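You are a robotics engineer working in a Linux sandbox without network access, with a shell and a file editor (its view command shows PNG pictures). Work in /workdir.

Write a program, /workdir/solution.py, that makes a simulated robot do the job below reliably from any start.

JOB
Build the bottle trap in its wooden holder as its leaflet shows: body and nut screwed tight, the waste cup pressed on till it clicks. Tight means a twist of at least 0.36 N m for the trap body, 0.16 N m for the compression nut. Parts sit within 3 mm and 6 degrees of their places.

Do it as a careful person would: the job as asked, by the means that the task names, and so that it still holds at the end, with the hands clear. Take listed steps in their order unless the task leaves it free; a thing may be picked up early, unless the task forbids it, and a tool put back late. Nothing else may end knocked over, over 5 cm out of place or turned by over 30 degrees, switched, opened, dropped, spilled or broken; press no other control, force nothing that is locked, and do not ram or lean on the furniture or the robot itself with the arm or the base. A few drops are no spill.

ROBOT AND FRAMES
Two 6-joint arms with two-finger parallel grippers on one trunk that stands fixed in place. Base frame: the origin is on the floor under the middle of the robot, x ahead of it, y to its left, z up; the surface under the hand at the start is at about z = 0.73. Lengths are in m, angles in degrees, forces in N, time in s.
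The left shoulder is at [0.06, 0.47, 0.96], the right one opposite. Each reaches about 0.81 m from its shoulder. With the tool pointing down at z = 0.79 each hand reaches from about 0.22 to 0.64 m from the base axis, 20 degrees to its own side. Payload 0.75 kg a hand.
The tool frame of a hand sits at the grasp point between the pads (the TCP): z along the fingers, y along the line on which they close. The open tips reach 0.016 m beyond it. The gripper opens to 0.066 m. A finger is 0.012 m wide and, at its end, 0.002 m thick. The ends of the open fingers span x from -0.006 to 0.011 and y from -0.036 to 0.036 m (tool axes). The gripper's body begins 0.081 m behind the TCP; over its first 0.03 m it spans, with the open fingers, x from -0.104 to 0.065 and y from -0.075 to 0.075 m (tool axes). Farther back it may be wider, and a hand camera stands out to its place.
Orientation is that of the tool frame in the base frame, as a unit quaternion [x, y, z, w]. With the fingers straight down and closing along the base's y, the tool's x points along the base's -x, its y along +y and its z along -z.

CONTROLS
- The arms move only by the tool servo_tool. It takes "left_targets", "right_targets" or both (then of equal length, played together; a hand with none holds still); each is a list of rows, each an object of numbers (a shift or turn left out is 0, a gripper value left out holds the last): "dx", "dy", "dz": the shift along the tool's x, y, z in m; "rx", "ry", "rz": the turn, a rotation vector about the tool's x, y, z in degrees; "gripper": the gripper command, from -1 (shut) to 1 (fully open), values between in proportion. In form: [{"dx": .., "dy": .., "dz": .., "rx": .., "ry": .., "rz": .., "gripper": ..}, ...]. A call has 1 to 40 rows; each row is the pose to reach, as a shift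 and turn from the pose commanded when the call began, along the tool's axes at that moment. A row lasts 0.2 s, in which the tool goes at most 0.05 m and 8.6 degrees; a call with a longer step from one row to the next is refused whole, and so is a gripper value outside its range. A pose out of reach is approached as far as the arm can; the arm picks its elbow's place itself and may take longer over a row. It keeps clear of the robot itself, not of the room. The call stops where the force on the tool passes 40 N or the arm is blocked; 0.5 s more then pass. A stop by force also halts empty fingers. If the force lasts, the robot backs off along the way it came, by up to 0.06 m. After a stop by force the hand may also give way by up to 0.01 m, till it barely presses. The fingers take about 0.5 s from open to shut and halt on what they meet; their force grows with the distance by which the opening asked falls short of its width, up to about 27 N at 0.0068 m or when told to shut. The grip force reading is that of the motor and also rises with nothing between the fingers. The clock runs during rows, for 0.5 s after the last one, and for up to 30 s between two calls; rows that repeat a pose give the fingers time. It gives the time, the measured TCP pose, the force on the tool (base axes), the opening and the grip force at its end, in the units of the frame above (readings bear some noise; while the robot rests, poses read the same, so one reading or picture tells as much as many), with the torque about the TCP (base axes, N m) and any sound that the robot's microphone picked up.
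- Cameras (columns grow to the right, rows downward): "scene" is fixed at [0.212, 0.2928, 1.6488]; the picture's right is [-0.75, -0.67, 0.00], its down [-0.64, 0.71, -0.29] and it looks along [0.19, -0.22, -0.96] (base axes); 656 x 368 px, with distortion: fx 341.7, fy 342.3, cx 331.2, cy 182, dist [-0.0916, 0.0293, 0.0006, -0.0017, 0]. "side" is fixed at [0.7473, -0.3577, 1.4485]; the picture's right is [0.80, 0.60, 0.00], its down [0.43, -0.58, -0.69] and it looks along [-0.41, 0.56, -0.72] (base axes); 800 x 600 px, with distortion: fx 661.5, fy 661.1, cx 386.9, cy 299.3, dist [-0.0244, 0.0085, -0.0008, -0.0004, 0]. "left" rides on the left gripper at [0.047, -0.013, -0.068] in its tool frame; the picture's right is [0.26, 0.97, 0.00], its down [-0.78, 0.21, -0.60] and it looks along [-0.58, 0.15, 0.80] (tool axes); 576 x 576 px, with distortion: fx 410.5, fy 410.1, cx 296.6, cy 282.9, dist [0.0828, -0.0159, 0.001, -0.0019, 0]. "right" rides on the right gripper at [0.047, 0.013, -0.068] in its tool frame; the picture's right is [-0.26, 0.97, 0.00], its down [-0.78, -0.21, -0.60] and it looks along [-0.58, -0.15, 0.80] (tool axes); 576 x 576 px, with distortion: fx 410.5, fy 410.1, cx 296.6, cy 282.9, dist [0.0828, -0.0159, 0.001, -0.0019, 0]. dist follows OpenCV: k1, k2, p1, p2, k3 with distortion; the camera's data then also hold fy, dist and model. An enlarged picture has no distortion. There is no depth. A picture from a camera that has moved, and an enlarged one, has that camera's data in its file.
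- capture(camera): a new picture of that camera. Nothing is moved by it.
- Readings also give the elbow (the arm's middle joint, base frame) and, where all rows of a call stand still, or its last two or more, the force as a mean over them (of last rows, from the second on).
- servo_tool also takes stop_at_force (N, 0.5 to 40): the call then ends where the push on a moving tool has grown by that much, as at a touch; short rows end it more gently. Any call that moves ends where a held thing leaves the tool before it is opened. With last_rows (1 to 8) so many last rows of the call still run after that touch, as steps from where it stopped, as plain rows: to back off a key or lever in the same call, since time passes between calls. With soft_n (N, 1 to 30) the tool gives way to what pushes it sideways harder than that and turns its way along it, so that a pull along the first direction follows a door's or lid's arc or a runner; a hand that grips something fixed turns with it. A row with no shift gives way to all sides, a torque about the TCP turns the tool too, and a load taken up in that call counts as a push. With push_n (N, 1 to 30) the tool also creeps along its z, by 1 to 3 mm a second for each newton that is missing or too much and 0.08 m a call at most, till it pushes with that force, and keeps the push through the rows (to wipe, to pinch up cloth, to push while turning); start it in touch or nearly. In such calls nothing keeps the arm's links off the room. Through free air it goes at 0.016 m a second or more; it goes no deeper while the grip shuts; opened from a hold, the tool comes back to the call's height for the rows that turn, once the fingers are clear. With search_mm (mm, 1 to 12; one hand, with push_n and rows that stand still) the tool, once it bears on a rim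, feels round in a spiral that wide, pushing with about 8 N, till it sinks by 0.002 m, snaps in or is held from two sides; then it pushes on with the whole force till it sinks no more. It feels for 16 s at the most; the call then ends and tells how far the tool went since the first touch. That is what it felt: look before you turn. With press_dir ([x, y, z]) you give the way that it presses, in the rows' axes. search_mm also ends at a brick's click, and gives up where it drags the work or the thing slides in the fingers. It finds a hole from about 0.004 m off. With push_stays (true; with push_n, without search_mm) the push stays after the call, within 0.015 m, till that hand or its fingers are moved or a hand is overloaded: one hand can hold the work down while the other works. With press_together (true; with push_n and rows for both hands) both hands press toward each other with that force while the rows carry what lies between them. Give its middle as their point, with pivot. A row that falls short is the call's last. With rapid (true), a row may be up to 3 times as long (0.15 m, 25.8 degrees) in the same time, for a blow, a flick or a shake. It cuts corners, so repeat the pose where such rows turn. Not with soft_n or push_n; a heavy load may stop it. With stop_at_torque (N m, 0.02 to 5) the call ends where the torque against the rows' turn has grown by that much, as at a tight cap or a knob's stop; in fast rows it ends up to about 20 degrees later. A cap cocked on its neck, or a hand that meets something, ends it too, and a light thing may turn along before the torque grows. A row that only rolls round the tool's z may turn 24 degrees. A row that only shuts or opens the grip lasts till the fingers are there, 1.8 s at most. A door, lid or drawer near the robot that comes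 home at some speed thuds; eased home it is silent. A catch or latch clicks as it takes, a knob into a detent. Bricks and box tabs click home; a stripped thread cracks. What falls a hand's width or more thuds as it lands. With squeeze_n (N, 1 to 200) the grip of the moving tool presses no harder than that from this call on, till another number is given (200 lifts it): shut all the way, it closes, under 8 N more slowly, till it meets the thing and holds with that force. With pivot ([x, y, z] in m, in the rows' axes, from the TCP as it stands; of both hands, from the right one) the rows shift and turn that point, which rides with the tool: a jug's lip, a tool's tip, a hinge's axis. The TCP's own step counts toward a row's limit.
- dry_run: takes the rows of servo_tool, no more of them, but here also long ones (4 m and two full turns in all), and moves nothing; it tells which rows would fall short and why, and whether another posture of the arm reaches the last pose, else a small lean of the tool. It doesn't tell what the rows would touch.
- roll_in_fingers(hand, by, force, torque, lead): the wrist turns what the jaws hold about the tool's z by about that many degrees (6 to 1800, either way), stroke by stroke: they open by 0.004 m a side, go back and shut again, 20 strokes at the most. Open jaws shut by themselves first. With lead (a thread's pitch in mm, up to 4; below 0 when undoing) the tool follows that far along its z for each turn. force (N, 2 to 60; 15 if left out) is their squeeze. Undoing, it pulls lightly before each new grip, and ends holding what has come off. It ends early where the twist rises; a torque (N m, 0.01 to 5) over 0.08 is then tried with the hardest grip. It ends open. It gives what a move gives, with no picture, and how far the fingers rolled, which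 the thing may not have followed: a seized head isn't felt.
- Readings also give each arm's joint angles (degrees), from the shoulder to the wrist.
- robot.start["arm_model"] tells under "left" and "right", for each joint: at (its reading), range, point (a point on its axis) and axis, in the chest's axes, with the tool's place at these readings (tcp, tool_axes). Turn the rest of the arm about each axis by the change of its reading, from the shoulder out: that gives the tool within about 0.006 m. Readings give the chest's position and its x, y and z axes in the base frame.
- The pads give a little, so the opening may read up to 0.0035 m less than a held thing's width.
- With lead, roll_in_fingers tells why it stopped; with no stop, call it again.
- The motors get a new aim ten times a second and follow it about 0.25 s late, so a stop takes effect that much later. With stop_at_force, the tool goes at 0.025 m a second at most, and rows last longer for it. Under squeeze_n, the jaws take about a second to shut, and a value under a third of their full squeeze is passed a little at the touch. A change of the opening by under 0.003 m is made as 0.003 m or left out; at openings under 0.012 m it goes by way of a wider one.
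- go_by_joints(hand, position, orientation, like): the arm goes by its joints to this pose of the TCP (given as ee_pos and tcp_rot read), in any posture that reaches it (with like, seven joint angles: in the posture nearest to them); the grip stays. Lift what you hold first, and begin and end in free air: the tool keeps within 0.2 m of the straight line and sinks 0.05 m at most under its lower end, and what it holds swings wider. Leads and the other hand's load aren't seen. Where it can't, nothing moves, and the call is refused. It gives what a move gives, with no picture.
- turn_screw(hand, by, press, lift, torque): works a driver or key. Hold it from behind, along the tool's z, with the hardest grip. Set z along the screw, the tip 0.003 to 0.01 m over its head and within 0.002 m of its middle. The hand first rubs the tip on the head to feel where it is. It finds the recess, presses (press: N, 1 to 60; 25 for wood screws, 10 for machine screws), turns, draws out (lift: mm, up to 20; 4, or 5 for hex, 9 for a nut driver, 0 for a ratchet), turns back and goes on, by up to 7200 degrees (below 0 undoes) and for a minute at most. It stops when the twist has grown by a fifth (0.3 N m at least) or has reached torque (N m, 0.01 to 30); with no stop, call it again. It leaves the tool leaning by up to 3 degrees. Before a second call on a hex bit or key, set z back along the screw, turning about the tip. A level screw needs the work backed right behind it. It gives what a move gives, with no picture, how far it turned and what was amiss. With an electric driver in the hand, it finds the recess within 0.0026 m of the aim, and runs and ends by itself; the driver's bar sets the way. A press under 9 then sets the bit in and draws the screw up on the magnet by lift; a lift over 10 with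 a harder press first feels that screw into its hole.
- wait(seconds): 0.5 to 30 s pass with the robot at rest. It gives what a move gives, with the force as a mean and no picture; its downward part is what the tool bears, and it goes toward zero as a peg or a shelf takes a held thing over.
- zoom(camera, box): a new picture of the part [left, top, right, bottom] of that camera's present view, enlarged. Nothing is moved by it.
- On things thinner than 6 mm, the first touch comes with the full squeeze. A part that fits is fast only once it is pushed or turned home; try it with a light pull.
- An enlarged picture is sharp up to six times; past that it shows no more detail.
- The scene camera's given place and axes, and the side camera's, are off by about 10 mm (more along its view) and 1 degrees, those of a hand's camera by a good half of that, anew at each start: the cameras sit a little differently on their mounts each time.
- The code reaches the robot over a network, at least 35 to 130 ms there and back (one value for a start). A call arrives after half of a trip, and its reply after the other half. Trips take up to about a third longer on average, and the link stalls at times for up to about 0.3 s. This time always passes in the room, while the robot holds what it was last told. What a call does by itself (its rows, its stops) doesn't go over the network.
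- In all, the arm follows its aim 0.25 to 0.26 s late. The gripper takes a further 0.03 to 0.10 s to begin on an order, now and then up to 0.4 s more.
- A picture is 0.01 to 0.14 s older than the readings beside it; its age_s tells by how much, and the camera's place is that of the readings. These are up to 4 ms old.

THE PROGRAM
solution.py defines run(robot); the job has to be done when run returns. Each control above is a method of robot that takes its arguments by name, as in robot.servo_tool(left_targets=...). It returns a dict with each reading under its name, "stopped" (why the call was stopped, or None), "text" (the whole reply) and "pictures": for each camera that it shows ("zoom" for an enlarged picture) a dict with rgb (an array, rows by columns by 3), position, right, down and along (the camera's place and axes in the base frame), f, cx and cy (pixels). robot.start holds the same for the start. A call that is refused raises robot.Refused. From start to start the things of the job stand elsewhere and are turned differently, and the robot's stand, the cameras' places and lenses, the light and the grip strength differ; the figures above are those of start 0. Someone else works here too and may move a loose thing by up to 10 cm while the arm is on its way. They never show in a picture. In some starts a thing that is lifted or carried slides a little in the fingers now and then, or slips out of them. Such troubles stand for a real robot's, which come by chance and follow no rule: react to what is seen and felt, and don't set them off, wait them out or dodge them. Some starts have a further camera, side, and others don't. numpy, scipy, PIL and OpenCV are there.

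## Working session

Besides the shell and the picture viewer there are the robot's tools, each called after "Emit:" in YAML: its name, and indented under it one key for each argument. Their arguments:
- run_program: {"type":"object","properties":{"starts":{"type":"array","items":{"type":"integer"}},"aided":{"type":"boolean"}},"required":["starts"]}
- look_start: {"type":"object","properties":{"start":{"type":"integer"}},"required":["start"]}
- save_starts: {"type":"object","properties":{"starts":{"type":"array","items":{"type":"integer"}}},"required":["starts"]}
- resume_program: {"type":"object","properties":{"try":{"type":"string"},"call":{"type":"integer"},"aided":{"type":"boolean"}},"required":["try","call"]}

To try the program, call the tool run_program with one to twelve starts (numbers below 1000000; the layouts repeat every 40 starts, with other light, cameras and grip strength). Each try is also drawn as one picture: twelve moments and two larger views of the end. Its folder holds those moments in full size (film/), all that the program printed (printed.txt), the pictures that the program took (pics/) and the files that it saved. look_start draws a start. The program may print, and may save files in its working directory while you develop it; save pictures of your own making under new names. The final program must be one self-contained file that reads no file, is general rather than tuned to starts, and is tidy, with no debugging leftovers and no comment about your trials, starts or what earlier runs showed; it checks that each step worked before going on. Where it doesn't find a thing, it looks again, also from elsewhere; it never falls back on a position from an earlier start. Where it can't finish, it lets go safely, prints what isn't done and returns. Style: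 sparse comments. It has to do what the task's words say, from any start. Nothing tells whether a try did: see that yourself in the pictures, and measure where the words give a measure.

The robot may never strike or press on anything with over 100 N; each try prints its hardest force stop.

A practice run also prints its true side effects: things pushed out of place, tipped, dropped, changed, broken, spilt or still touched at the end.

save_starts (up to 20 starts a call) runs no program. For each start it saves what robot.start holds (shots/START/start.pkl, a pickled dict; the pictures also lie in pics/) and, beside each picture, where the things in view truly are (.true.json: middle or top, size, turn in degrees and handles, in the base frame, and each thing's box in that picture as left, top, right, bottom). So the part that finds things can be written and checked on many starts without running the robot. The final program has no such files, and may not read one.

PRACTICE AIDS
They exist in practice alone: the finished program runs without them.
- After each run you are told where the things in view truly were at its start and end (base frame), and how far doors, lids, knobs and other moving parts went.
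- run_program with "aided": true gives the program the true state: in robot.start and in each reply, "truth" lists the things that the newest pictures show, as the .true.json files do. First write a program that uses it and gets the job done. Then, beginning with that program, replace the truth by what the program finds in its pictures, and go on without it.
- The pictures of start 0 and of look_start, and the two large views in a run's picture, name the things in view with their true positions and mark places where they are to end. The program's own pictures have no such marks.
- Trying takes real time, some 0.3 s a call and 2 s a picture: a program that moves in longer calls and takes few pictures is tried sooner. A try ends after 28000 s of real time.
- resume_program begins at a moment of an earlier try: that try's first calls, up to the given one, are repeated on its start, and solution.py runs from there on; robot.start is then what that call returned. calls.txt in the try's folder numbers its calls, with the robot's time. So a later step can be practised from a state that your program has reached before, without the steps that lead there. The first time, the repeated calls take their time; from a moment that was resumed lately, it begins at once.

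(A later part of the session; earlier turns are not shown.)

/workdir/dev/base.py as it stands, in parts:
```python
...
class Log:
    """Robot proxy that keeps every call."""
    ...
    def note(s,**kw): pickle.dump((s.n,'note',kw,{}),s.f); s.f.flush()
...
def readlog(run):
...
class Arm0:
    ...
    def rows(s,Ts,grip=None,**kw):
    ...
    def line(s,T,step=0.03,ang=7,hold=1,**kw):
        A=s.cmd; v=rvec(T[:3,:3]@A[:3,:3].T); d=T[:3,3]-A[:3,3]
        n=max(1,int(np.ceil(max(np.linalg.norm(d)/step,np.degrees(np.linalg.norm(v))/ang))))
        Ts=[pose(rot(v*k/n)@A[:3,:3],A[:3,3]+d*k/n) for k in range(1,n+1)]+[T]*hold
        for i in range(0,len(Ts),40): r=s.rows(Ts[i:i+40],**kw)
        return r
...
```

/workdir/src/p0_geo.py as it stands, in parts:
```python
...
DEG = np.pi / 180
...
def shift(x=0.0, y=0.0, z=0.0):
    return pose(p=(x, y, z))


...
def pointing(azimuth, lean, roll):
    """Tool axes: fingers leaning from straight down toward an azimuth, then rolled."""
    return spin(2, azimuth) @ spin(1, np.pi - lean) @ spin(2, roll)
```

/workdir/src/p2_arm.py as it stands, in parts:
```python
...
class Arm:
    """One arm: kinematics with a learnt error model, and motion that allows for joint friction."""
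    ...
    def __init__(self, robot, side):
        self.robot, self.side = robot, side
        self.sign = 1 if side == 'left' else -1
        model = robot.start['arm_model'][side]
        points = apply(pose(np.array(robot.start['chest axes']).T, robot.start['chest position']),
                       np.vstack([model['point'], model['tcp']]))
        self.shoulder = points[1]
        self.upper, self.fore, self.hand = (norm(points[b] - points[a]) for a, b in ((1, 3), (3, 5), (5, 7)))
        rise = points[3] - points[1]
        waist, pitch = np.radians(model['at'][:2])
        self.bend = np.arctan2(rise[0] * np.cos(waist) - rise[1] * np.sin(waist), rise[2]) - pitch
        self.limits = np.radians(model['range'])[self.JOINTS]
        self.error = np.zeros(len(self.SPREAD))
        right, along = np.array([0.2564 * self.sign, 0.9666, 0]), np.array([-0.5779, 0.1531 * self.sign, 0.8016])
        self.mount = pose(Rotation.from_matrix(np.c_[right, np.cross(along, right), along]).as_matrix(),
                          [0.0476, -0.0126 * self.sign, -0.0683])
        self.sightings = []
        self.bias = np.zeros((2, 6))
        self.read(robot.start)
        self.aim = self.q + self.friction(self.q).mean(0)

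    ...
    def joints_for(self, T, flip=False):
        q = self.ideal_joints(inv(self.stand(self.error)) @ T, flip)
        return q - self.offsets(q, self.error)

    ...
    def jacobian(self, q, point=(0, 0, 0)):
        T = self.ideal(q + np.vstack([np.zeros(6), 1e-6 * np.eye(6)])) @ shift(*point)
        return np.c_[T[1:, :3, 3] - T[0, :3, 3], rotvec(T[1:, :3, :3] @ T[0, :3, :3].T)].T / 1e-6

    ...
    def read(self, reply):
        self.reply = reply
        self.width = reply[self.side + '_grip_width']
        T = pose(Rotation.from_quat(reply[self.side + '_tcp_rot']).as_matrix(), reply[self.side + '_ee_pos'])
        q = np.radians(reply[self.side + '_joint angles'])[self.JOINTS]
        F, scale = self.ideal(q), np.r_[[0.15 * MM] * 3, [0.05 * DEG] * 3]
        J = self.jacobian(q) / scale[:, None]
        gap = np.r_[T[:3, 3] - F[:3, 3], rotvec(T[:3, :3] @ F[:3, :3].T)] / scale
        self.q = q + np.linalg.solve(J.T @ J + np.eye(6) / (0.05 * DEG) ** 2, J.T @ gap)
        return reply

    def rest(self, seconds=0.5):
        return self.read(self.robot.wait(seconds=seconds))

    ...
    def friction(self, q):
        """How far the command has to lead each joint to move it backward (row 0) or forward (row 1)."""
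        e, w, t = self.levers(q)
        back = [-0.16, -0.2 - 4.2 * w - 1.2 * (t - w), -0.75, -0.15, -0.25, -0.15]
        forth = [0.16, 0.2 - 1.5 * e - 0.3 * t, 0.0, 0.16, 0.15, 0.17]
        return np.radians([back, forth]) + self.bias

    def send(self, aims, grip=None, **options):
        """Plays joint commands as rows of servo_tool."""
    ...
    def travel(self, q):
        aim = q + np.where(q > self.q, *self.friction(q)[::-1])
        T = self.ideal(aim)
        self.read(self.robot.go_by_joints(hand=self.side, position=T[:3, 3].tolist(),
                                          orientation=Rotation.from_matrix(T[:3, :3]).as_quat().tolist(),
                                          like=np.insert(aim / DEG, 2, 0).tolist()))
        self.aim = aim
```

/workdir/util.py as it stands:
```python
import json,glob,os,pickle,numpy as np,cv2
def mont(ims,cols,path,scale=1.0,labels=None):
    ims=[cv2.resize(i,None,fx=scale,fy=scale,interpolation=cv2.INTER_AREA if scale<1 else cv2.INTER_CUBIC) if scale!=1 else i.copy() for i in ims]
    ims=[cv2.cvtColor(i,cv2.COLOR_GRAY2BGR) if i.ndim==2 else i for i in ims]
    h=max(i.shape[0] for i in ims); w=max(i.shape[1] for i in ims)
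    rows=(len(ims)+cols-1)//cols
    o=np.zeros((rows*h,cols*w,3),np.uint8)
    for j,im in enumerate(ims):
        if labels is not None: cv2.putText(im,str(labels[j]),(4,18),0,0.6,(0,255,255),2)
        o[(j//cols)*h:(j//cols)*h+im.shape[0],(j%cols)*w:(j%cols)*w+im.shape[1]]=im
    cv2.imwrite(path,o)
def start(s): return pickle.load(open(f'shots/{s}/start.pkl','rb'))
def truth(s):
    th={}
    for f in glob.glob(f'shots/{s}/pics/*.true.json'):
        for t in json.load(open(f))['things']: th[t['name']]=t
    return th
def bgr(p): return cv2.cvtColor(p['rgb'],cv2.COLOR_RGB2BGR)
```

Emit:
run_program:
  starts: [0]

```text
start 0: the program ran to its end; ended at 119 s after 92 calls; force stops 0; side effects: none; picture: runs/010_start0/film.png
truly, at the start (base frame, m): trap bowl middle [0.604, 0.145, 0.76], turned -52.0 degrees; bowl seal middle [0.323, 0.187, 0.746], turned -105.0 degrees; inlet tube middle [0.454, -0.108, 0.782], turned 43.0 degrees; tube seal middle [0.302, 0.109, 0.747], turned -105.0 degrees; basket strainer middle [0.411, 0.327, 0.744], turned 158.0 degrees; trap body middle [0.558, 0.31, 0.756], turned 165.0 degrees; compression nut middle [0.421, 0.006, 0.742], turned 73.0 degrees; waste cup middle [0.334, -0.065, 0.749], turned 102.0 degrees; soap tank middle [0.31, 0.41, 0.753], turned -90.0 degrees; drip dish middle [0.395, 0.41, 0.738], turned -90.0 degrees; bristle head middle [0.49, 0.41, 0.749], turned -90.0 degrees; tube stand middle [0.525, -0.035, 0.747], turned -90.0 degrees; tank cap middle [0.565, 0.41, 0.739], turned -90.0 degrees; seal rest middle [0.314, 0.153, 0.737], turned -15.0 degrees
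truly, at the end (base frame, m): trap bowl middle [0.604, 0.145, 0.76], turned -52.0 degrees; bowl seal middle [0.323, 0.187, 0.746], turned -105.0 degrees; inlet tube middle [0.454, -0.108, 0.782], turned 43.0 degrees; tube seal middle [0.302, 0.109, 0.747], turned -105.0 degrees; basket strainer middle [0.411, 0.327, 0.744], turned 158.0 degrees; trap body middle [0.558, 0.31, 0.756], turned 165.0 degrees; compression nut middle [0.421, 0.006, 0.742], turned 73.0 degrees; waste cup middle [0.334, -0.065, 0.749], turned 102.0 degrees; tube stand middle [0.525, -0.035, 0.747], turned -90.0 degrees; seal rest middle [0.314, 0.153, 0.737], turned -15.0 degrees; plate divider middle [0.375, -0.48, 0.778], turned -90.0 degrees; plate divider middle [0.415, -0.48, 0.778], turned -90.0 degrees; plate divider middle [0.455, -0.48, 0.778], turned -90.0 degrees; plate divider middle [0.495, -0.48, 0.778], turned -90.0 degrees; divider block middle [0.455, -0.48, 0.741], turned -90.0 degrees; plate divider middle [0.535, -0.48, 0.778], turned -90.0 degrees
9  1.01] [-0.18 -0.35 -0.59  0.06 -0.04 -0.19] [-1  1  0  0 -1  0]
  step [-0.07 -0.27 -2.12] [-0.1  -0.54 -0.08 -0.04 -0.03 -0.31] [ 0  1  1  1 -1 -1]
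case 4 [45.08 44.61 47.61 -0.17 75.07 22.49] [-0.53  0.38 -4.65]
 line [ 0.5  -0.01 -0.99] [-0.03 -0.56  0.19 -0.1  -0.31  0.14]
   rest [ 0.46  0.17 -1.76] [-0.01 -0.58  0.07 -0.11 -0.2   0.1 ]
   rest [ 0.35  0.43 -2.35] [ 0.01 -0.59 -0.   -0.14 -0.18  0.11]
   rest [ 0.42  0.54 -2.87] [ 0.02 -0.64  0.   -0.13 -0.18  0.11]
  step [-0.35  0.28 -0.77] [ 0.17 -2.73  0.18 -0.18 -0.55 -0.1 ] [ 1 -1  1 -1 -1  0]
  step [ 0.21 -0.62  0.8 ] [ 0.09 -2.63  0.25 -0.01 -0.37 -0.39] [ 0 -1  1  0 -1 -1]
  step [-0.28  0.15 -1.85] [-0.17 -2.57 -0.43  0.16  0.18 -0.3 ] [-1  0  1  1 -1 -1]
  step [-0.28 -0.03 -0.15] [-0.17 -0.26 -0.98  0.16  0.35 -0.31] [ 0  1 -1  0  1 -1]
  step [-0.16 -0.2   0.28] [-0.14 -0.39 -0.63  0.08 -0.36 -0.29] [ 0  1  0  0 -1 -1]
  step [-0.17  0.96 -1.58] [-0.05 -0.34 -0.33 -0.25 -0.08 -0.24] [ 0  1  1 -1 -1 -1]
  step [ 0.42 -0.12 -0.22] [ 0.12 -0.35 -0.85  0.04 -0.02 -0.28] [ 1  1 -1 -1 -1 -1]
  step [-0.08 -0.71  0.07] [ 0.08 -0.3  -0.15  0.26  0.04 -0.29] [ 0  1  1  1 -1 -1]
  step [-0.25  1.5  -1.67] [ 0.05 -0.46 -0.09 -0.25 -0.15  0.28] [-1  1  1  1  0 -1]
  step [ 0.    1.21 -0.67] [ 0.25 -0.49 -0.07 -0.18 -0.4   0.45] [ 1  0  1 -1 -1  1]
case 5 [45.08 30.9  72.46 -0.17 58.76 11.17] [ 0.44 -0.66 -2.48]
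 line [-0.75  0.63  1.13] [-0.18  0.02 -0.31  0.29 -0.18 -0.07]
   rest [-0.92  1.28 -0.12] [-0.14 -0.01 -0.51  0.27 -0.05 -0.04]
   rest [-0.73  1.36 -0.8 ] [-0.12 -0.09 -0.49  0.28 -0.02 -0.03]
   rest [-0.9   1.64 -1.38] [-0.12 -0.1  -0.58  0.3   0.03 -0.04]
  step [-1.31  0.49 -0.12] [-0.13 -0.14 -1.   -0.09 -0.    0.24] [ 0  1 -1  1  0  1]
  step [ 1.22 -0.55  2.02] [-0.11 -0.13 -0.72 -0.07  0.02  0.24] [ 0  1 -1 -1 -1  1]
  step [-0.36  1.26 -1.41] [-0.1  -0.3  -0.23  0.25  0.06 -0.03] [0 1 1 1 0 1]
  step [-0.24  0.27  0.38] [ 0.16 -0.2  -0.82  0.15 -0.29 -0.13] [ 1  1 -1  1 -1 -1]
  step [-0.54 -0.59  0.53] [ 0.1  -0.27  0.07  0.06 -0.36 -0.14] [ 0  1  1  0 -1  0]
  step [ 0.35  0.45 -0.51] [-0.07 -0.32 -0.05 -0.25 -0.18  0.04] [-1  1  1 -1 -1  0]
  step [-0.01 -0.11 -0.46] [ 0.19 -0.39  0.1  -0.29 -0.34  0.28] [ 1  1  1 -1 -1  1]
  step [-0.14  0.13  0.36] [ 0.16 -0.24 -0.02 -0.27 -0.3   0.28] [ 0  1  1 -1 -1  1]
  step [-0.55  0.21 -0.37] [ 0.13 -0.3  -0.04 -0.26 -0.34  0.27] [ 0  1  1 -1 -1  1]
  step [-0.09 -0.27  0.31] [ 0.14 -0.3   0.08 -0.28 -0.34  0.27] [ 0  1  1 -1 -1  1]
```

```bash
cd /workdir; head -64 runs/010_start0/printed.txt
```

```text
0.3058879860341037 0.2999885497814875 0.1997099396625013 11.223426176712428 0.3058225629347841 0.3000606105439366 0.19971965351462034 -47.046258874595566 [ 0.04  0.   -0.02 -0.05 -0.04  0.01]
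case 0 [45.01 46.49 44.76  0.2  68.34 40.85] [-0.82 -0.1  -0.37]
 line [-1.05  0.14  0.56] [ 0.1  -0.08 -0.46 -0.17 -0.06 -0.07]
   rest [-1.15  0.55 -0.3 ] [ 0.11 -0.11 -0.56 -0.13 -0.04 -0.07]
   rest [-1.17  0.57 -0.75] [ 0.11 -0.15 -0.57 -0.13 -0.02 -0.07]
   rest [-1.43  0.65 -1.31] [ 0.1  -0.15 -0.66 -0.13  0.01 -0.08]
  step [0.27 0.05 0.01] [-0.15 -0.39 -0.74 -0.13 -0.21  0.16] [-1  1 -1  0 -1  1]
  step [ 1.16  0.12 -0.19] [-0.08 -0.53  0.22 -0.15 -0.24  0.14] [ 0  1  1  0 -1  0]
  step [-0.25  0.11 -1.76] [ 0.15 -2.7  -0.2  -0.16 -0.05  0.04] [ 1 -1  1  0 -1  0]
  step [-0.7  -0.19  0.57] [ 0.07 -2.56 -0.27 -0.03 -0.33 -0.22] [ 0  0  0  0 -1 -1]
  step [-0.14 -0.05 -0.17] [-0.19 -0.43  0.06  0.21 -0.33 -0.18] [-1  1  1  1 -1 -1]
  step [-0.27  0.45 -1.47] [-0.12 -0.44 -0.14  0.16 -0.2  -0.08] [ 0  1  1  1 -1  0]
  step [-0.04  0.4  -0.21] [-0.11 -0.37 -0.05  0.16 -0.28  0.22] [ 0  1  1  0 -1  1]
  step [ 0.17  0.14 -0.66] [-0.12 -0.46  0.03  0.19 -0.25  0.21] [ 0  1  1  0 -1  1]
  step [0.03 0.33 0.83] [-0.11 -0.47  0.16  0.13 -0.53  0.22] [ 0  0  1  0 -1  1]
  step [0.64 0.08 0.16] [-0.09 -0.47  0.2   0.13 -0.34  0.23] [ 0  1  1  0 -1  1]
case 1 [45.02 32.61 75.98  0.03 34.1   8.83] [-0.14 -0.01 -3.81]
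 line [-1.71 -0.65 -0.56] [ 0.1  -0.31 -0.01 -0.75 -0.51  0.77]
   rest [-2.18 -0.74 -1.45] [ 0.06 -0.35 -0.1  -0.77 -0.42  0.76]
   rest [-2.43 -0.42 -2.07] [ 0.07 -0.37 -0.15 -0.8  -0.47  0.74]
   rest [-2.6  -0.33 -2.6 ] [ 0.07 -0.39 -0.21 -0.8  -0.43  0.74]
  step [-0.35  0.53 -0.94] [-0.08 -0.4  -0.65 -0.59 -0.61  0.57] [-1  1 -1 -1 -1  1]
  step [-0.58  0.25  0.14] [ 0.17 -0.27  0.04 -0.39 -0.56  0.19] [ 1  1  1 -1 -1  1]
  step [-0.97  0.67  0.68] [ 0.16 -0.16  0.01 -0.37 -0.77  0.17] [ 0  1  1 -1 -1  0]
  step [-1.46  1.53 -1.96] [ 0.19 -0.34 -0.04 -0.38 -0.94  0.12] [ 0  1  1 -1 -1  0]
  step [ 0.08  1.49 -0.91] [ 0.13 -0.32 -0.05  0.53 -0.52 -0.42] [ 0  1  1 -1 -1  0]
  step [-1.5  -0.69  0.04] [ 0.04 -0.23 -0.15 -0.26 -0.22  0.37] [ 0  1  1  1 -1 -1]
  step [-0.12  0.37 -0.07] [-0.08 -0.3  -0.75 -0.58 -0.39  0.58] [-1  1 -1 -1 -1  1]
  step [-0.22  0.41 -0.36] [ 0.23 -0.34  0.03 -0.57 -0.46  0.52] [ 1  1  1 -1 -1  1]
  step [-0.67 -0.07 -0.29] [ 0.14 -0.37  0.15 -0.38 -0.66  0.19] [ 1  1  1 -1 -1  1]
  step [-0.17 -0.31  0.05] [ 0.16 -0.38  0.16 -0.37 -0.48  0.18] [ 0  1  1 -1 -1  0]
case 2 [44.99 34.17 71.7  -0.07 41.35 -5.59] [ 0.02  0.56 -5.19]
 line [1.3  0.4  0.63] [-0.06 -0.46  0.42  0.22 -0.66  0.02]
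   rest [ 1.09  0.49 -0.12] [-0.07 -0.49  0.35  0.24 -0.61 -0.01]
   rest [ 0.89  0.69 -0.84] [-0.07 -0.52  0.29  0.24 -0.59 -0.01]
   rest [ 0.85  0.98 -1.26] [-0.05 -0.53  0.24  0.23 -0.59  0.  ]
  step [ 0.67 -0.97  1.47] [ 0.12 -2.5   0.32  0.25 -0.36 -0.01] [ 1 -1  1  1 -1  1]
  step [-1.86 -0.84 -0.51] [ 0.   -0.27 -0.16  0.05 -0.25 -0.02] [ 0  1  1  1 -1 -1]
  step [-0.35  0.1   0.74] [-0.13 -0.14 -0.38 -0.38 -0.02  0.21] [-1  1  0 -1 -1  1]
  step [0.51 0.72 0.43] [-0.13 -0.28 -0.74  0.11 -0.34  0.17] [ 0  1 -1 -1 -1  1]
  step [-0.32  1.25  0.12] [-0.07 -0.14 -0.28  0.02 -0.24 -0.1 ] [ 0  1  1  1 -1  0]
  step [0.7  0.12 1.08] [ 0.18 -0.2  -0.87  0.02  0.03 -0.33] [ 1  1 -1 -1 -1 -1]
  step [ 0.33 -0.79  2.8 ] [ 0.15 -0.1  -0.75 -0.08  0.19  0.36] [ 0  1  0  1  0 -1]
  step [-1.46  0.88 -0.98] [ 0.14 -0.12 -0.58 -0.38  0.07  0.7 ] [ 0  1  1 -1 -1  1]
  step [-1.3   0.68 -0.89] [ 0.14 -0.26 -0.94 -0.38 -0.16  0.68] [ 0  1 -1 -1  0  1]
  step [-0.94  0.2  -0.03] [ 0.13 -0.28 -0.74 -0.41 -0.56  0.68] [ 0  1 -1 -1 -1  1]
case 3 [44.91 46.52 42.29 -0.09 89.88 -4.34] [ 0.87  1.03 -0.18]
 line [0.19 1.32 1.67] [ 0.24  0.03 -0.42  0.11 -0.13  0.11]
   rest [-0.16  1.34  0.72] [ 0.21 -0.03 -0.47  0.13 -0.12  0.09]
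   rest [-0.62  1.23  0.17] [ 0.17 -0.03 -0.58  0.12 -0.07  0.07]
   rest [-0.72  1.19 -0.27] [ 0.16 -0.07 -0.6   0.13 -0.05  0.12]
  step [ 0.27  0.23 -0.01] [ 0.16 -0.19 -1.08  0.13  0.07  0.08] [ 0  1 -1  0 -1 -1]
  step [-0.02 -0.06  1.81] [ 0.12 -0.14 -0.82  0.13  0.08  0.32] [ 0  1 -1  0  0  1]
  step [-0.13 -0.4  -0.34] [ 0.08 -0.47  0.15  0.15 -0.33  0.3 ] [ 0  1  1  0 -1  1]
  step [0.02 0.09 1.93] [-0.15 -2.58  0.42  0.12 -0.75  0.  ] [-1 -1  1  0 -1  1]
  step [ 0.2   1.07 -1.27] [-0.06 -0.32 -0.32  0.11 -0.06 -0.25] [ 0  1  1  0 -1 -1]
  step [0.88 0.06 0.51] [ 0.24 -0.28 -0.8   0.11 -0.05 -0.08] [ 1  1 -1  0 -1 -1]
  step [-0.89  0.16 -2.44] [ 0.12 -0.25 -0.68  0.08  0.31  0.21] [ 1  1  1  0 -1  1]
  step [-1.09  0.37 -0.55] [ 0.12 -0.3  -0.98 -0.18  0.1   0.21] [ 0  1 -1 -1  1  1]
  step [ 1.31 -0.69  1.01] [-0.18 -0.35 -0.59  0.06 -0.04 -0.19] [-1  1  0  0 -1  0]
  step [-0.07 -0.27 -2.12] [-0.1  -0.54 -0.08 -0.04 -0.03 -0.31] [ 0  1  1  1 -1 -1]
case 4 [45.08 44.61 47.61 -0.17 75.07 22.49] [-0.53  0.38 -4.65]
 line [ 0.5  -0.01 -0.99] [-0.03 -0.56  0.19 -0.1  -0.31  0.14]
   rest [ 0.46  0.17 -1.76] [-0.01 -0.58  0.07 -0.11 -0.2   0.1 ]
```

```bash
cd /workdir; python - <<'E'
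from util import *
s=start(0); print(s['arm_model']['right'])
p='src/p2_arm.py'; t=open(p).read()
t=t.replace("""        waist, pitch = np.radians(model['at'][:2])
""","""        self.mirror = np.where([1, 0, 0, 1, 0, 1], -np.sign(model['axis'][0][2]), 1)
        waist, pitch = np.radians(model['at'][:2]) * self.mirror[:2]
""").replace("q = np.radians(reply[self.side + '_joint angles'])[self.JOINTS]","q = np.radians(reply[self.side + '_joint angles'])[self.JOINTS] * self.mirror").replace("np.insert(aim / DEG, 2, 0)","np.insert(aim * self.mirror / DEG, 2, 0)")
open(p,'w').write(t)
E
cat > /workdir/solution.py <<'E'
import sys; sys.path[:0]=['/workdir/dev','/workdir/src']
from base import Log
from p2_arm import *
np.set_printoptions(precision=2,suppress=True,linewidth=170)
def run(robot):
    robot=Log(robot); rng=np.random.default_rng(1)
    L,R=Arm(robot,'left'),Arm(robot,'right')
    print(R.bend/DEG,R.q/DEG,robot.start['right_joint angles'])
    for A in (R,L): A.travel(A.joints_for(shift(0.3,0.5*A.sign,1.0)@pointing(0,0,0)))
    for A in (L,R):
      for k in range(3):
        lean=(5,20,35)[k]*DEG; az=-45*DEG*A.sign; r=rng.uniform(0.45,0.56)+0.15*np.sin(lean)
        T=shift(0.06+r*np.cos(az),0.47*A.sign+r*np.sin(az),0.93)@pointing(az,lean,rng.uniform(-1,1))
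        A.travel(A.joints_for(T)); q0=A.q.copy()
        for i in range(24):
            band=A.friction(A.q); c=band.mean(0); b=(band[1]-band[0])/2
            u=rng.uniform(-1,1,6)*np.array([2.2,1.2,1.8,2.5,2.2,2.5]); aim=A.q+c+u*b
            qa=A.q.copy(); A.send([aim]*2); qb=A.q.copy(); t0=A.reply['time_s']; A.rest(2)
            robot.note(h=A.side,k=k,aim=aim,qa=qa,qb=qb,qc=A.q,c=c,b=b,dt=A.reply['time_s']-t0,F=A.reply[A.side+'_mean force'] if A.side+'_mean force' in A.reply else None)
      A.travel(A.joints_for(shift(0.3,0.5*A.sign,1.0)@pointing(0,0,0)))
E
```

```text
{'at': [54.72, 30.51, 0.0, 55.04, 0.0, 95.26, 54.58], 'range': [[-175.0, 175.0], [-104.0, 70.0], [0.0, 0.0], [2.0, 178.0], [-175.0, 175.0], [-105.0, 126.0], [-175.0, 175.0]], 'point': [[0.06, -0.47, -0.048], [0.06, -0.47, 0.0], [0.06, -0.47, 0.0], [0.1776, -0.3038, 0.2282], [0.2928, -0.141, 0.2437], [0.3504, -0.0596, 0.2515], [0.3495, -0.0608, 0.1468]], 'axis': [[0.0, 0.0, 1.0], [-0.8163, 0.5776, 0.0], [0.0, 0.0, 0.0], [-0.8163, 0.5776, 0.0], [0.5758, 0.8139, 0.0776], [-0.8163, 0.5776, 0.0], [-0.0081, -0.0116, -0.9999]], 'slides': [False, False, False, False, False, False, False], 'tcp': [0.3488, -0.0619, 0.0518], 'tool_axes': [[-1.0, -0.0016, 0.0074], [-0.0017, 0.9999, -0.0116], [-0.0074, -0.0116, -0.9999]]}
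```

Emit:
run_program:
  starts: [0]

```text
start 0: the program ran to its end; ended at 520 s after 298 calls; force stops 0; side effects: none; picture: runs/011_start0/film.png
truly, at the start (base frame, m): trap bowl middle [0.604, 0.145, 0.76], turned -52.0 degrees; bowl seal middle [0.323, 0.187, 0.746], turned -105.0 degrees; inlet tube middle [0.454, -0.108, 0.782], turned 43.0 degrees; tube seal middle [0.302, 0.109, 0.747], turned -105.0 degrees; basket strainer middle [0.411, 0.327, 0.744], turned 158.0 degrees; trap body middle [0.558, 0.31, 0.756], turned 165.0 degrees; compression nut middle [0.421, 0.006, 0.742], turned 73.0 degrees; waste cup middle [0.334, -0.065, 0.749], turned 102.0 degrees; soap tank middle [0.31, 0.41, 0.753], turned -90.0 degrees; drip dish middle [0.395, 0.41, 0.738], turned -90.0 degrees; bristle head middle [0.49, 0.41, 0.749], turned -90.0 degrees; tube stand middle [0.525, -0.035, 0.747], turned -90.0 degrees; tank cap middle [0.565, 0.41, 0.739], turned -90.0 degrees; seal rest middle [0.314, 0.153, 0.737], turned -15.0 degrees
truly, at the end (base frame, m): trap bowl middle [0.604, 0.145, 0.76], turned -52.0 degrees; bowl seal middle [0.323, 0.187, 0.746], turned -105.0 degrees; inlet tube middle [0.454, -0.108, 0.782], turned 43.0 degrees; tube seal middle [0.302, 0.109, 0.747], turned -105.0 degrees; basket strainer middle [0.411, 0.327, 0.744], turned 158.0 degrees; trap body middle [0.558, 0.31, 0.756], turned 165.0 degrees; compression nut middle [0.421, 0.006, 0.742], turned 73.0 degrees; waste cup middle [0.334, -0.065, 0.749], turned 102.0 degrees; plate divider middle [0.375, -0.48, 0.778], turned -90.0 degrees; plate divider middle [0.415, -0.48, 0.778], turned -90.0 degrees; soap tank middle [0.31, 0.41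, 0.753], turned -90.0 degrees; plate divider middle [0.455, -0.48, 0.778], turned -90.0 degrees; plate divider middle [0.495, -0.48, 0.778], turned -90.0 degrees; drip dish middle [0.395, 0.41, 0.738], turned -90.0 degrees; divider block middle [0.455, -0.48, 0.741], turned -90.0 degrees; plate divider middle [0.535, -0.48, 0.778], turned -90.0 degrees
11.229076157863313 [-54.7   30.51  55.04   0.06  95.29 -54.59] [54.7, 30.5, 0.0, 55.0, 0.0, 95.3, 54.6]
```

```bash
cd /workdir; cat >> util.py <<'E'
def plots(series,cols,path,W=420,H=300):
    """series: list of (title,[(x,y,colour,line)])"""
    ims=[]
    for title,ss in series:
        im=np.full((H,W,3),255,'u1'); X=np.concatenate([s[0] for s in ss]); Y=np.concatenate([s[1] for s in ss])
        x0,x1,y0,y1=X.min(),X.max()+1e-9,Y.min(),Y.max()+1e-9
        f=lambda x,y:(int(45+(x-x0)/(x1-x0)*(W-55)),int(H-20-(y-y0)/(y1-y0)*(H-45)))
        for lo,hi,ax in((x0,x1,0),(y0,y1,1)):
            st=10**np.floor(np.log10((hi-lo)/3)); st*=5 if (hi-lo)/st>16 else 2 if (hi-lo)/st>8 else 1
            for t in np.arange(np.ceil(lo/st),hi/st)*st:
                a,b=(f(t,y0),f(t,y1)) if ax==0 else (f(x0,t),f(x1,t)); cv2.line(im,a,b,(225,225,225))
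                cv2.putText(im,'%g'%round(t,6),(a[0]-10,H-5) if ax==0 else (2,a[1]+4),0,.38,(0,0,0))
        for s in ss:
            P=[f(x,y) for x,y in zip(s[0],s[1])]; c=s[2] if len(s)>2 else (200,0,0)
            for p in P: cv2.circle(im,p,2,c,-1)
            if len(s)>3: cv2.polylines(im,[np.array(P)],False,c)
        cv2.putText(im,title,(50,15),0,.5,(0,0,0)); ims.append(im)
    mont(ims,cols,path)
E
python - <<'E'
import sys; sys.path.insert(0,'dev')
from base import *; from util import *
N=[e[2] for e in readlog('011') if e[1]=='note']
S=[];S2=[]
cols=[(200,0,0),(0,150,0),(0,0,220),(200,120,0),(150,0,150),(0,140,200)]
for j in range(6):
    a=[];b=[]
    for g in range(6):
        n=N[24*g:24*g+24]; G=lambda k:np.degrees([x[k][j] for x in n]); dt=np.array([x['dt'] for x in n])
        a.append((G('aim')-G('qa')-G('c'),G('qb')-G('qa'),cols[g])); b.append((G('aim')-(G('qb')+G('qc'))/2-G('c'),(G('qc')-G('qb'))/dt,cols[g]))
    S.append((f'j{j} step vs lead',a)); S2.append((f'j{j} creep/s vs lead',b))
plots(S+S2,4,'v/a.png')
E
```

```text
(no output)
```

View /workdir/v/a.png

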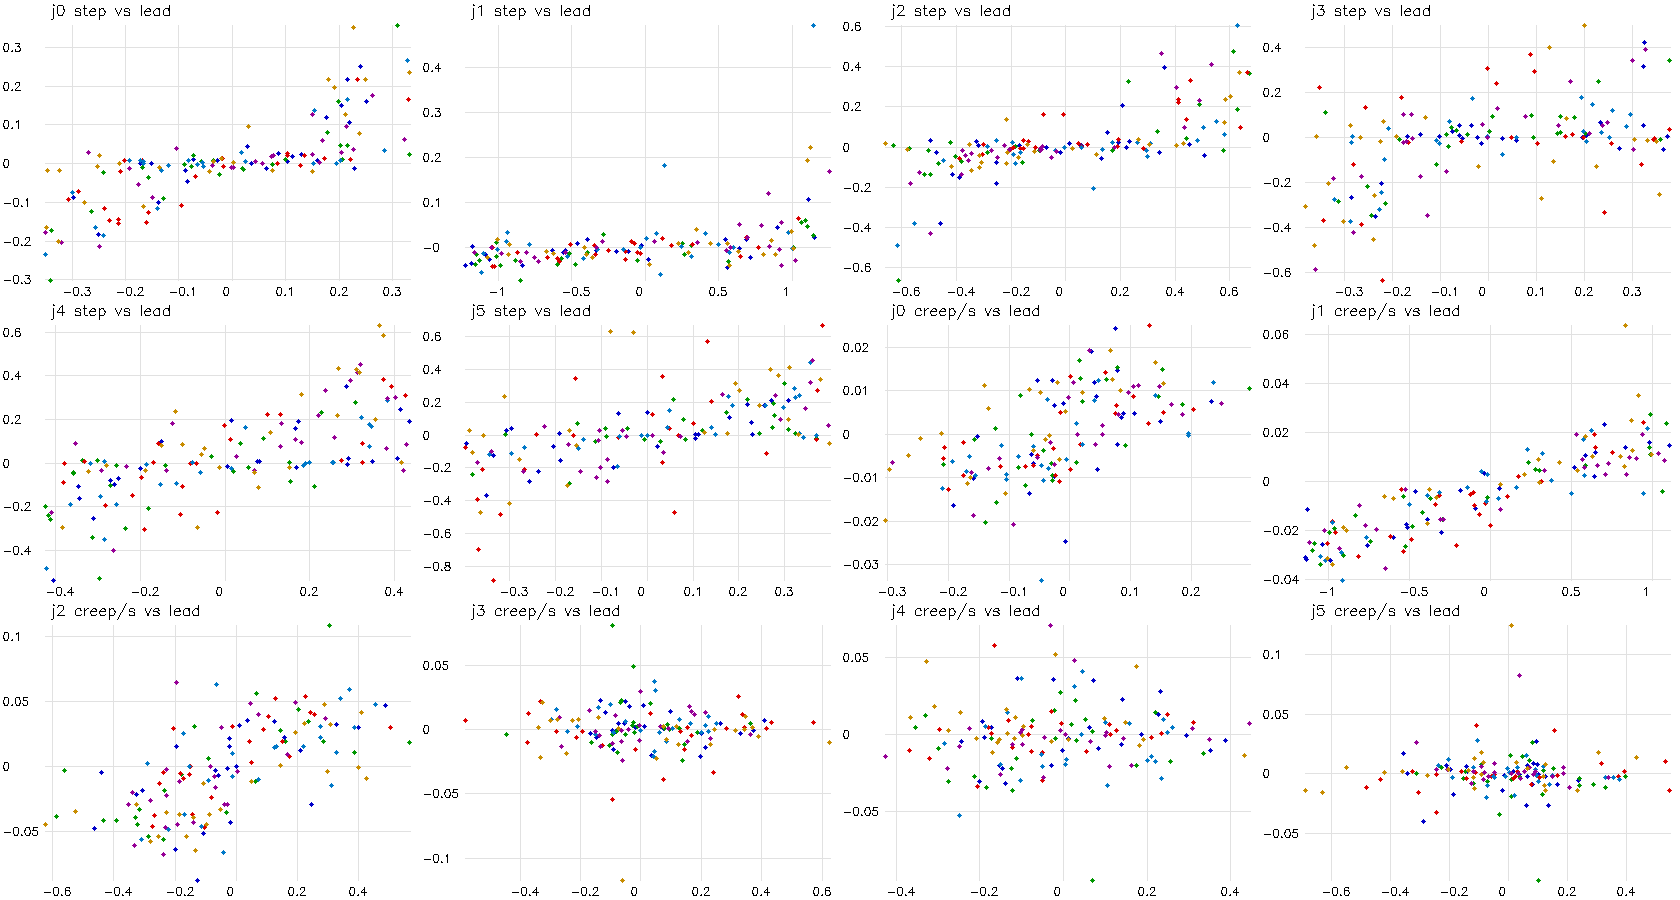

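```bash
cd /workdir; python - <<'E'
import sys; sys.path[:0]=['dev','src']
from base import readlog; from util import *; from p2_arm import *
lg=readlog('011')
class Rb: start=lg[0][3]
AR={h:Arm(Rb,h) for h in ('left','right')}
N=[]
for e in lg:
    if e[1]=='servo_tool': sv=e[3]
    if e[1]=='wait': w=e[3]
    if e[1]=='note': N.append(dict(e[2],w=w,sv=sv))
print(N[3]['w']['text']); print(N[3]['sv']['text'])
S=[];S2=[]
cols=[(200,0,0),(0,150,0),(0,0,220),(200,120,0),(150,0,150),(0,140,200)]
for x in N:
    h=x['h']; J=AR[h].jacobian(x['qc']); x['tau']=-J.T@np.r_[x['w'].get(h+'_mean force',x['w'][h+'_wrist_force']),x['w'][h+'_torque']]
for j in range(6):
    a=[];b=[]
    for g in range(6):
        n=N[24*g:24*g+24]; G=lambda k:np.degrees([x[k][j] for x in n]); dt=np.array([x['dt'] for x in n])
        a.append((G('aim')-G('qc')-G('c'),np.array([x['tau'][j] for x in n]),cols[g]))
        b.append((np.array([x['tau'][j] for x in n]),(G('qc')-G('qb'))/dt,cols[g]))
    S.append((f'j{j} tau vs lead',a)); S2.append((f'j{j} creep vs tau',b))
plots(S+S2,4,'v/a.png')
E
```

```text
time_s: 19.4
left_ee_pos: [0.4295, 0.1027, 0.9316]
left_tcp_rot: [0.746, 0.665, 0.0, 0.046]
left_wrist_force: [5.9, -5.2, -0.7]
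left_mean force: [5.75, -4.88, -0.79]
left_torque: [-0.04, -0.12, -0.04]
left_grip_width: 0.0659
left_gripper_force: 0.1
left_joint angles: [44.7, 31.5, 0.0, 68.9, 0.3, 74.3, -51.9]
left_elbow: [0.207, 0.3238, 1.185]
right_ee_pos: [0.2994, -0.5, 0.9992]
right_tcp_rot: [0.002, 1.0, 0.001, 0.001]
right_wrist_force: [5.2, -0.5, 0.0]
right_mean force: [5.35, -0.13, 0.1]
right_torque: [0.01, 0.08, 0.0]
right_grip_width: 0.0659
right_gripper_force: 0.0
right_joint angles: [-7.2, -21.1, 0.0, 123.1, 0.1, 78.0, -7.0]
right_elbow: [0.0079, -0.463, 1.2608]
chest position: [-0.0, 0.0002, 0.96]
chest axes: [[1.0, 0.0, 0.0], [0.0, 1.0, 0.0], [0.0, 0.0, 1.0]]
time_s: 16.8
left_ee_pos: [0.4298, 0.1028, 0.9314]
left_tcp_rot: [0.745, 0.665, 0.0, 0.046]
left_wrist_force: [5.7, -4.7, -1.0]
left_torque: [-0.06, -0.12, -0.06]
left_grip_width: 0.0659
left_gripper_force: 0.0
left_joint angles: [44.7, 31.5, 0.0, 68.8, 0.3, 74.3, -51.9]
left_elbow: [0.208, 0.3241, 1.1851]
right_ee_pos: [0.2994, -0.4999, 0.9991]
right_tcp_rot: [0.002, 1.0, 0.001, 0.001]
right_wrist_force: [4.6, 0.4, 0.0]
right_torque: [-0.02, 0.1, -0.03]
right_grip_width: 0.0659
right_gripper_force: 0.1
right_joint angles: [-7.2, -21.1, 0.0, 123.1, 0.1, 78.0, -7.0]
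right_elbow: [0.0079, -0.463, 1.2608]
left joints allow a turn about the tool's z of: [120.0, -220.0]
chest position: [-0.0, 0.0002, 0.96]
chest axes: [[1.0, 0.0, 0.0], [0.0, 1.0, 0.0], [0.0, 0.0, 1.0]]
```

View /workdir/v/a.png

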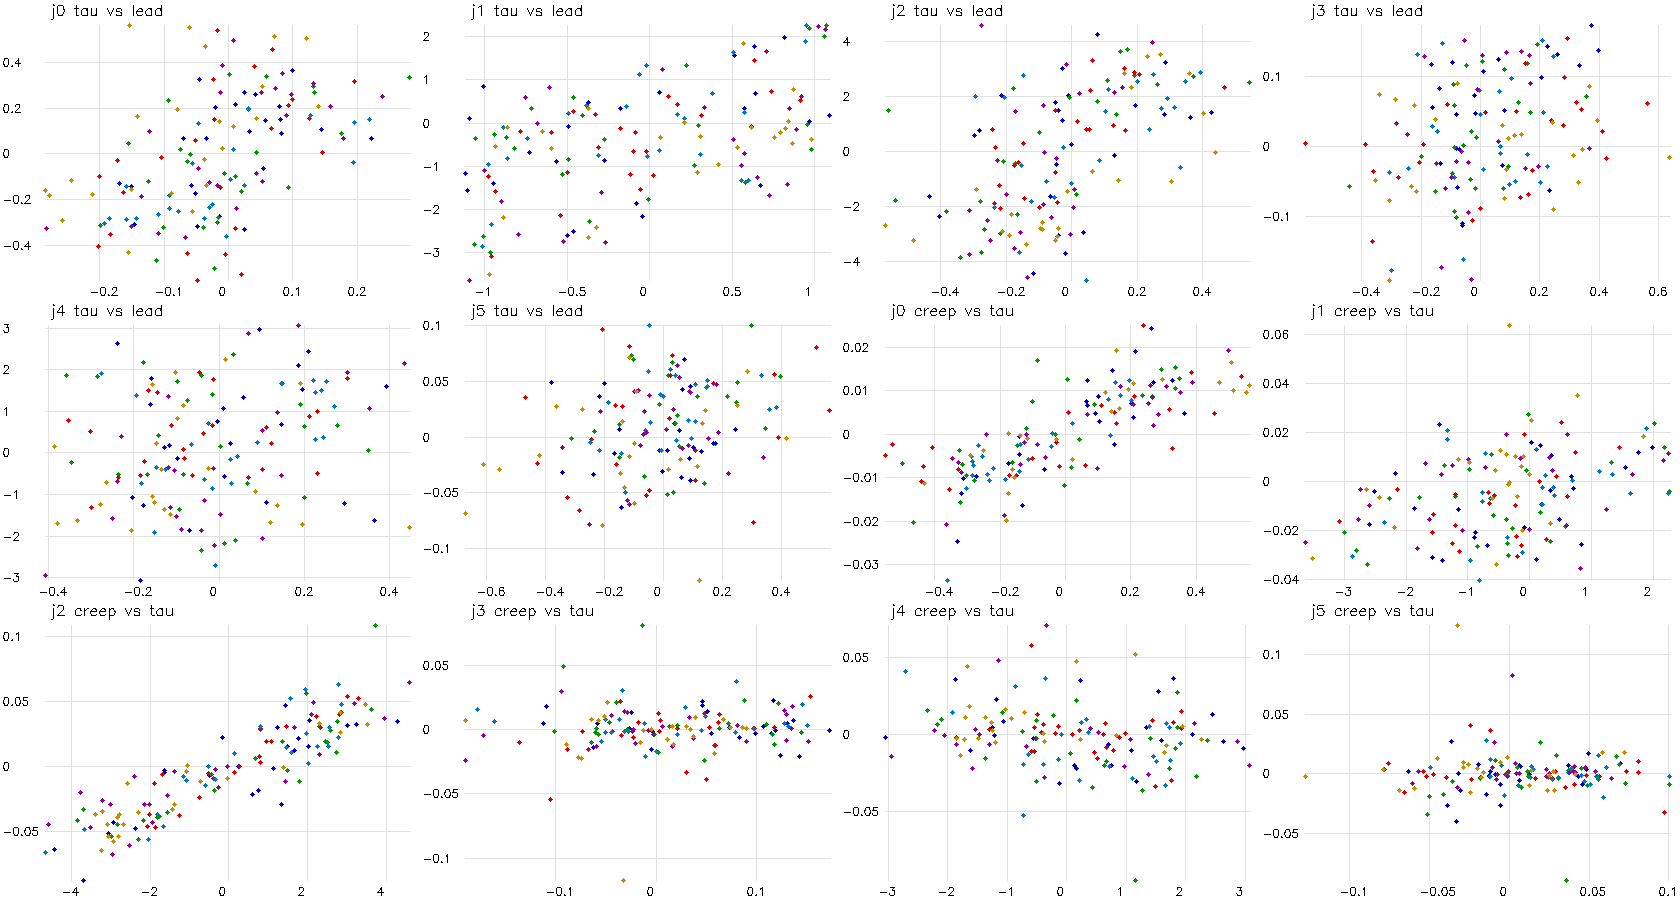

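```bash
cd /workdir; python - <<'E'
import sys; sys.path[:0]=['dev','src']
from base import readlog; from util import *; from p2_arm import *
np.set_printoptions(precision=2,suppress=True,linewidth=170)
lg=readlog('011')
class Rb: start=lg[0][3]
AR={h:Arm(Rb,h) for h in ('left','right')}
N=[]
for e in lg:
    if e[1]=='servo_tool': sv=e[3]
    if e[1]=='wait': w=e[3]
    if e[1]=='note': N.append(dict(e[2],w=w,sv=sv))
L=np.degrees([x['aim']-x['qc']-x['c'] for x in N]); V=np.degrees([(x['qc']-x['qb'])/x['dt'] for x in N])
for z in (0,-.05,-.1,-.13,-.16,-.2,-.24):
    tau=np.array([-AR[x['h']].jacobian(x['qc'],(0,0,z)).T@np.r_[x['w'][x['h']+'_mean force'],x['w'][x['h']+'_torque']] for x in N])
    print(z,np.array([np.corrcoef(L[:,j],tau[:,j])[0,1] for j in range(6)]),np.array([np.corrcoef(V[:,j],tau[:,j])[0,1] for j in range(6)]),tau.std(0))
tau=np.array([-AR[x['h']].jacobian(x['qc'],(0,0,-.2)).T@np.r_[x['w'][x['h']+'_mean force'],x['w'][x['h']+'_torque']] for x in N])
S=[(f'j{j} tau vs lead',[(L[24*g:24*g+24,j],tau[24*g:24*g+24,j],c) for g,c in enumerate([(200,0,0),(0,150,0),(0,0,220),(200,120,0),(150,0,150),(0,140,200)])]) for j in range(6)]
plots(S,3,'v/a.png')
E
```

```text
0 [0.5  0.52 0.55 0.29 0.23 0.25] [ 0.78  0.36  0.89  0.08 -0.21 -0.03] [0.26 1.3  2.32 0.08 1.39 0.04]
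-0.05 [0.5  0.73 0.56 0.25 0.24 0.25] [ 0.78  0.57  0.91  0.13 -0.18 -0.03] [0.25 1.2  1.97 0.07 1.03 0.04]
-0.1 [0.5  0.9  0.57 0.18 0.24 0.25] [ 0.78  0.75  0.92  0.18 -0.11 -0.03] [0.25 1.2  1.63 0.06 0.68 0.04]
-0.13 [0.5  0.95 0.58 0.12 0.25 0.25] [ 0.79  0.82  0.93  0.22 -0.03 -0.03] [0.24 1.25 1.42 0.06 0.48 0.04]
-0.16 [0.5  0.98 0.58 0.05 0.25 0.25] [ 0.79  0.87  0.94  0.24  0.18 -0.03] [0.23 1.34 1.23 0.06 0.3  0.04]
-0.2 [ 0.5   0.98  0.59 -0.03  0.06  0.25] [ 0.79  0.89  0.94  0.27  0.63 -0.03] [0.23 1.5  0.98 0.06 0.22 0.04]
-0.24 [ 0.5   0.96  0.58 -0.11 -0.11  0.25] [ 0.79  0.89  0.91  0.27  0.53 -0.03] [0.22 1.69 0.77 0.06 0.43 0.04]
```

```bash
cd /workdir; cat > t3.py <<'E'
import sys; sys.path[:0]=['dev','src']
from base import readlog; from util import *; from p2_arm import *
np.set_printoptions(precision=2,suppress=True,linewidth=170)
lg=readlog('011')
class Rb: start=lg[0][3]
AR={h:Arm(Rb,h) for h in ('left','right')}
N=[]
for e in lg:
    if e[1]=='servo_tool': sv=e[3]; rows=list(e[2].values())[0]
    if e[1]=='wait': w=e[3]
    if e[1]=='note': N.append(dict(e[2],w=w,sv=sv,row=rows[0]))
L=np.degrees([x['aim']-x['qc']-x['c'] for x in N]); Q=np.degrees([x['aim'] for x in N])
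tau=np.array([-AR[x['h']].jacobian(x['qc'],(0,0,-.19)).T@np.r_[x['w'][x['h']+'_mean force'],x['w'][x['h']+'_torque']] for x in N])
kp=np.array([43,126,227,10.4,37,10.4])*DEG
E=L-tau/kp
for j in range(6):
    e=E[:,j].reshape(6,24); print(j,'sd',e.std(),'group means',e.mean(1),'ac',[round(np.corrcoef((e-e.mean(1)[:,None])[:,k:].ravel(),(e-e.mean(1)[:,None])[:,:-k].ravel())[0,1],2) for k in (1,2,4)])
print(np.corrcoef(E.T))
C=np.array([np.r_[1e3,1e3,1e3,1/DEG,1/DEG,1/DEG]*(AR[x['h']].jacobian(x['qc'])@(e*DEG)) for x,e in zip(N,E)]); print(C.std(0)); print(np.corrcoef(C.T))
cols=[(200,0,0),(0,150,0),(0,0,220),(200,120,0),(150,0,150),(0,140,200)]
S=[(f'j{j} err vs call',[(np.arange(144),E[:,j],cols[0],1)]) for j in range(6)]
S+=[(f'j{j} err vs aim',[(Q[24*g:24*g+24,j]-Q[24*g:24*g+24,j].mean()+0*g,E[24*g:24*g+24,j],c) for g,c in list(enumerate(cols))[:3]]) for j in range(6)]
plots(S,3,'v/a.png',560,230)
E
python t3.py
```

```text
0 sd 0.2674123906432102 group means [-0.03  0.05  0.01  0.12 -0.04 -0.15] ac [np.float64(0.02), np.float64(-0.01), np.float64(0.05)]
1 sd 0.11861890992495079 group means [0.19 0.22 0.23 0.14 0.24 0.17] ac [np.float64(0.2), np.float64(0.29), np.float64(-0.01)]
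2 sd 0.2230029724366893 group means [ 0.02 -0.04 -0.05  0.05 -0.01  0.14] ac [np.float64(0.12), np.float64(0.04), np.float64(-0.01)]
3 sd 0.38931974565683947 group means [-0.19 -0.17  0.01 -0.24 -0.01  0.11] ac [np.float64(0.04), np.float64(-0.01), np.float64(0.15)]
4 sd 0.3497100106438595 group means [ 0.01  0.14 -0.14  0.09 -0.02 -0.15] ac [np.float64(0.06), np.float64(0.05), np.float64(0.09)]
5 sd 0.27135828756113767 group means [-0.02 -0.06 -0.06 -0.1  -0.03 -0.04] ac [np.float64(-0.15), np.float64(0.01), np.float64(0.0)]
[[ 1.   -0.08  0.04 -0.66 -0.06  0.08]
 [-0.08  1.   -0.72  0.13  0.32 -0.02]
 [ 0.04 -0.72  1.   -0.01 -0.61  0.02]
 [-0.66  0.13 -0.01  1.   -0.06  0.06]
 [-0.06  0.32 -0.61 -0.06  1.   -0.07]
 [ 0.08 -0.02  0.02  0.06 -0.07  1.  ]]
[1.53 1.69 0.85 0.38 0.35 0.44]
[[ 1.   -0.05  0.1   0.07  0.08 -0.01]
 [-0.05  1.   -0.04  0.1   0.11  0.54]
 [ 0.1  -0.04  1.    0.14 -0.08 -0.14]
 [ 0.07  0.1   0.14  1.   -0.12 -0.59]
 [ 0.08  0.11 -0.08 -0.12  1.    0.08]
 [-0.01  0.54 -0.14 -0.59  0.08  1.  ]]
```

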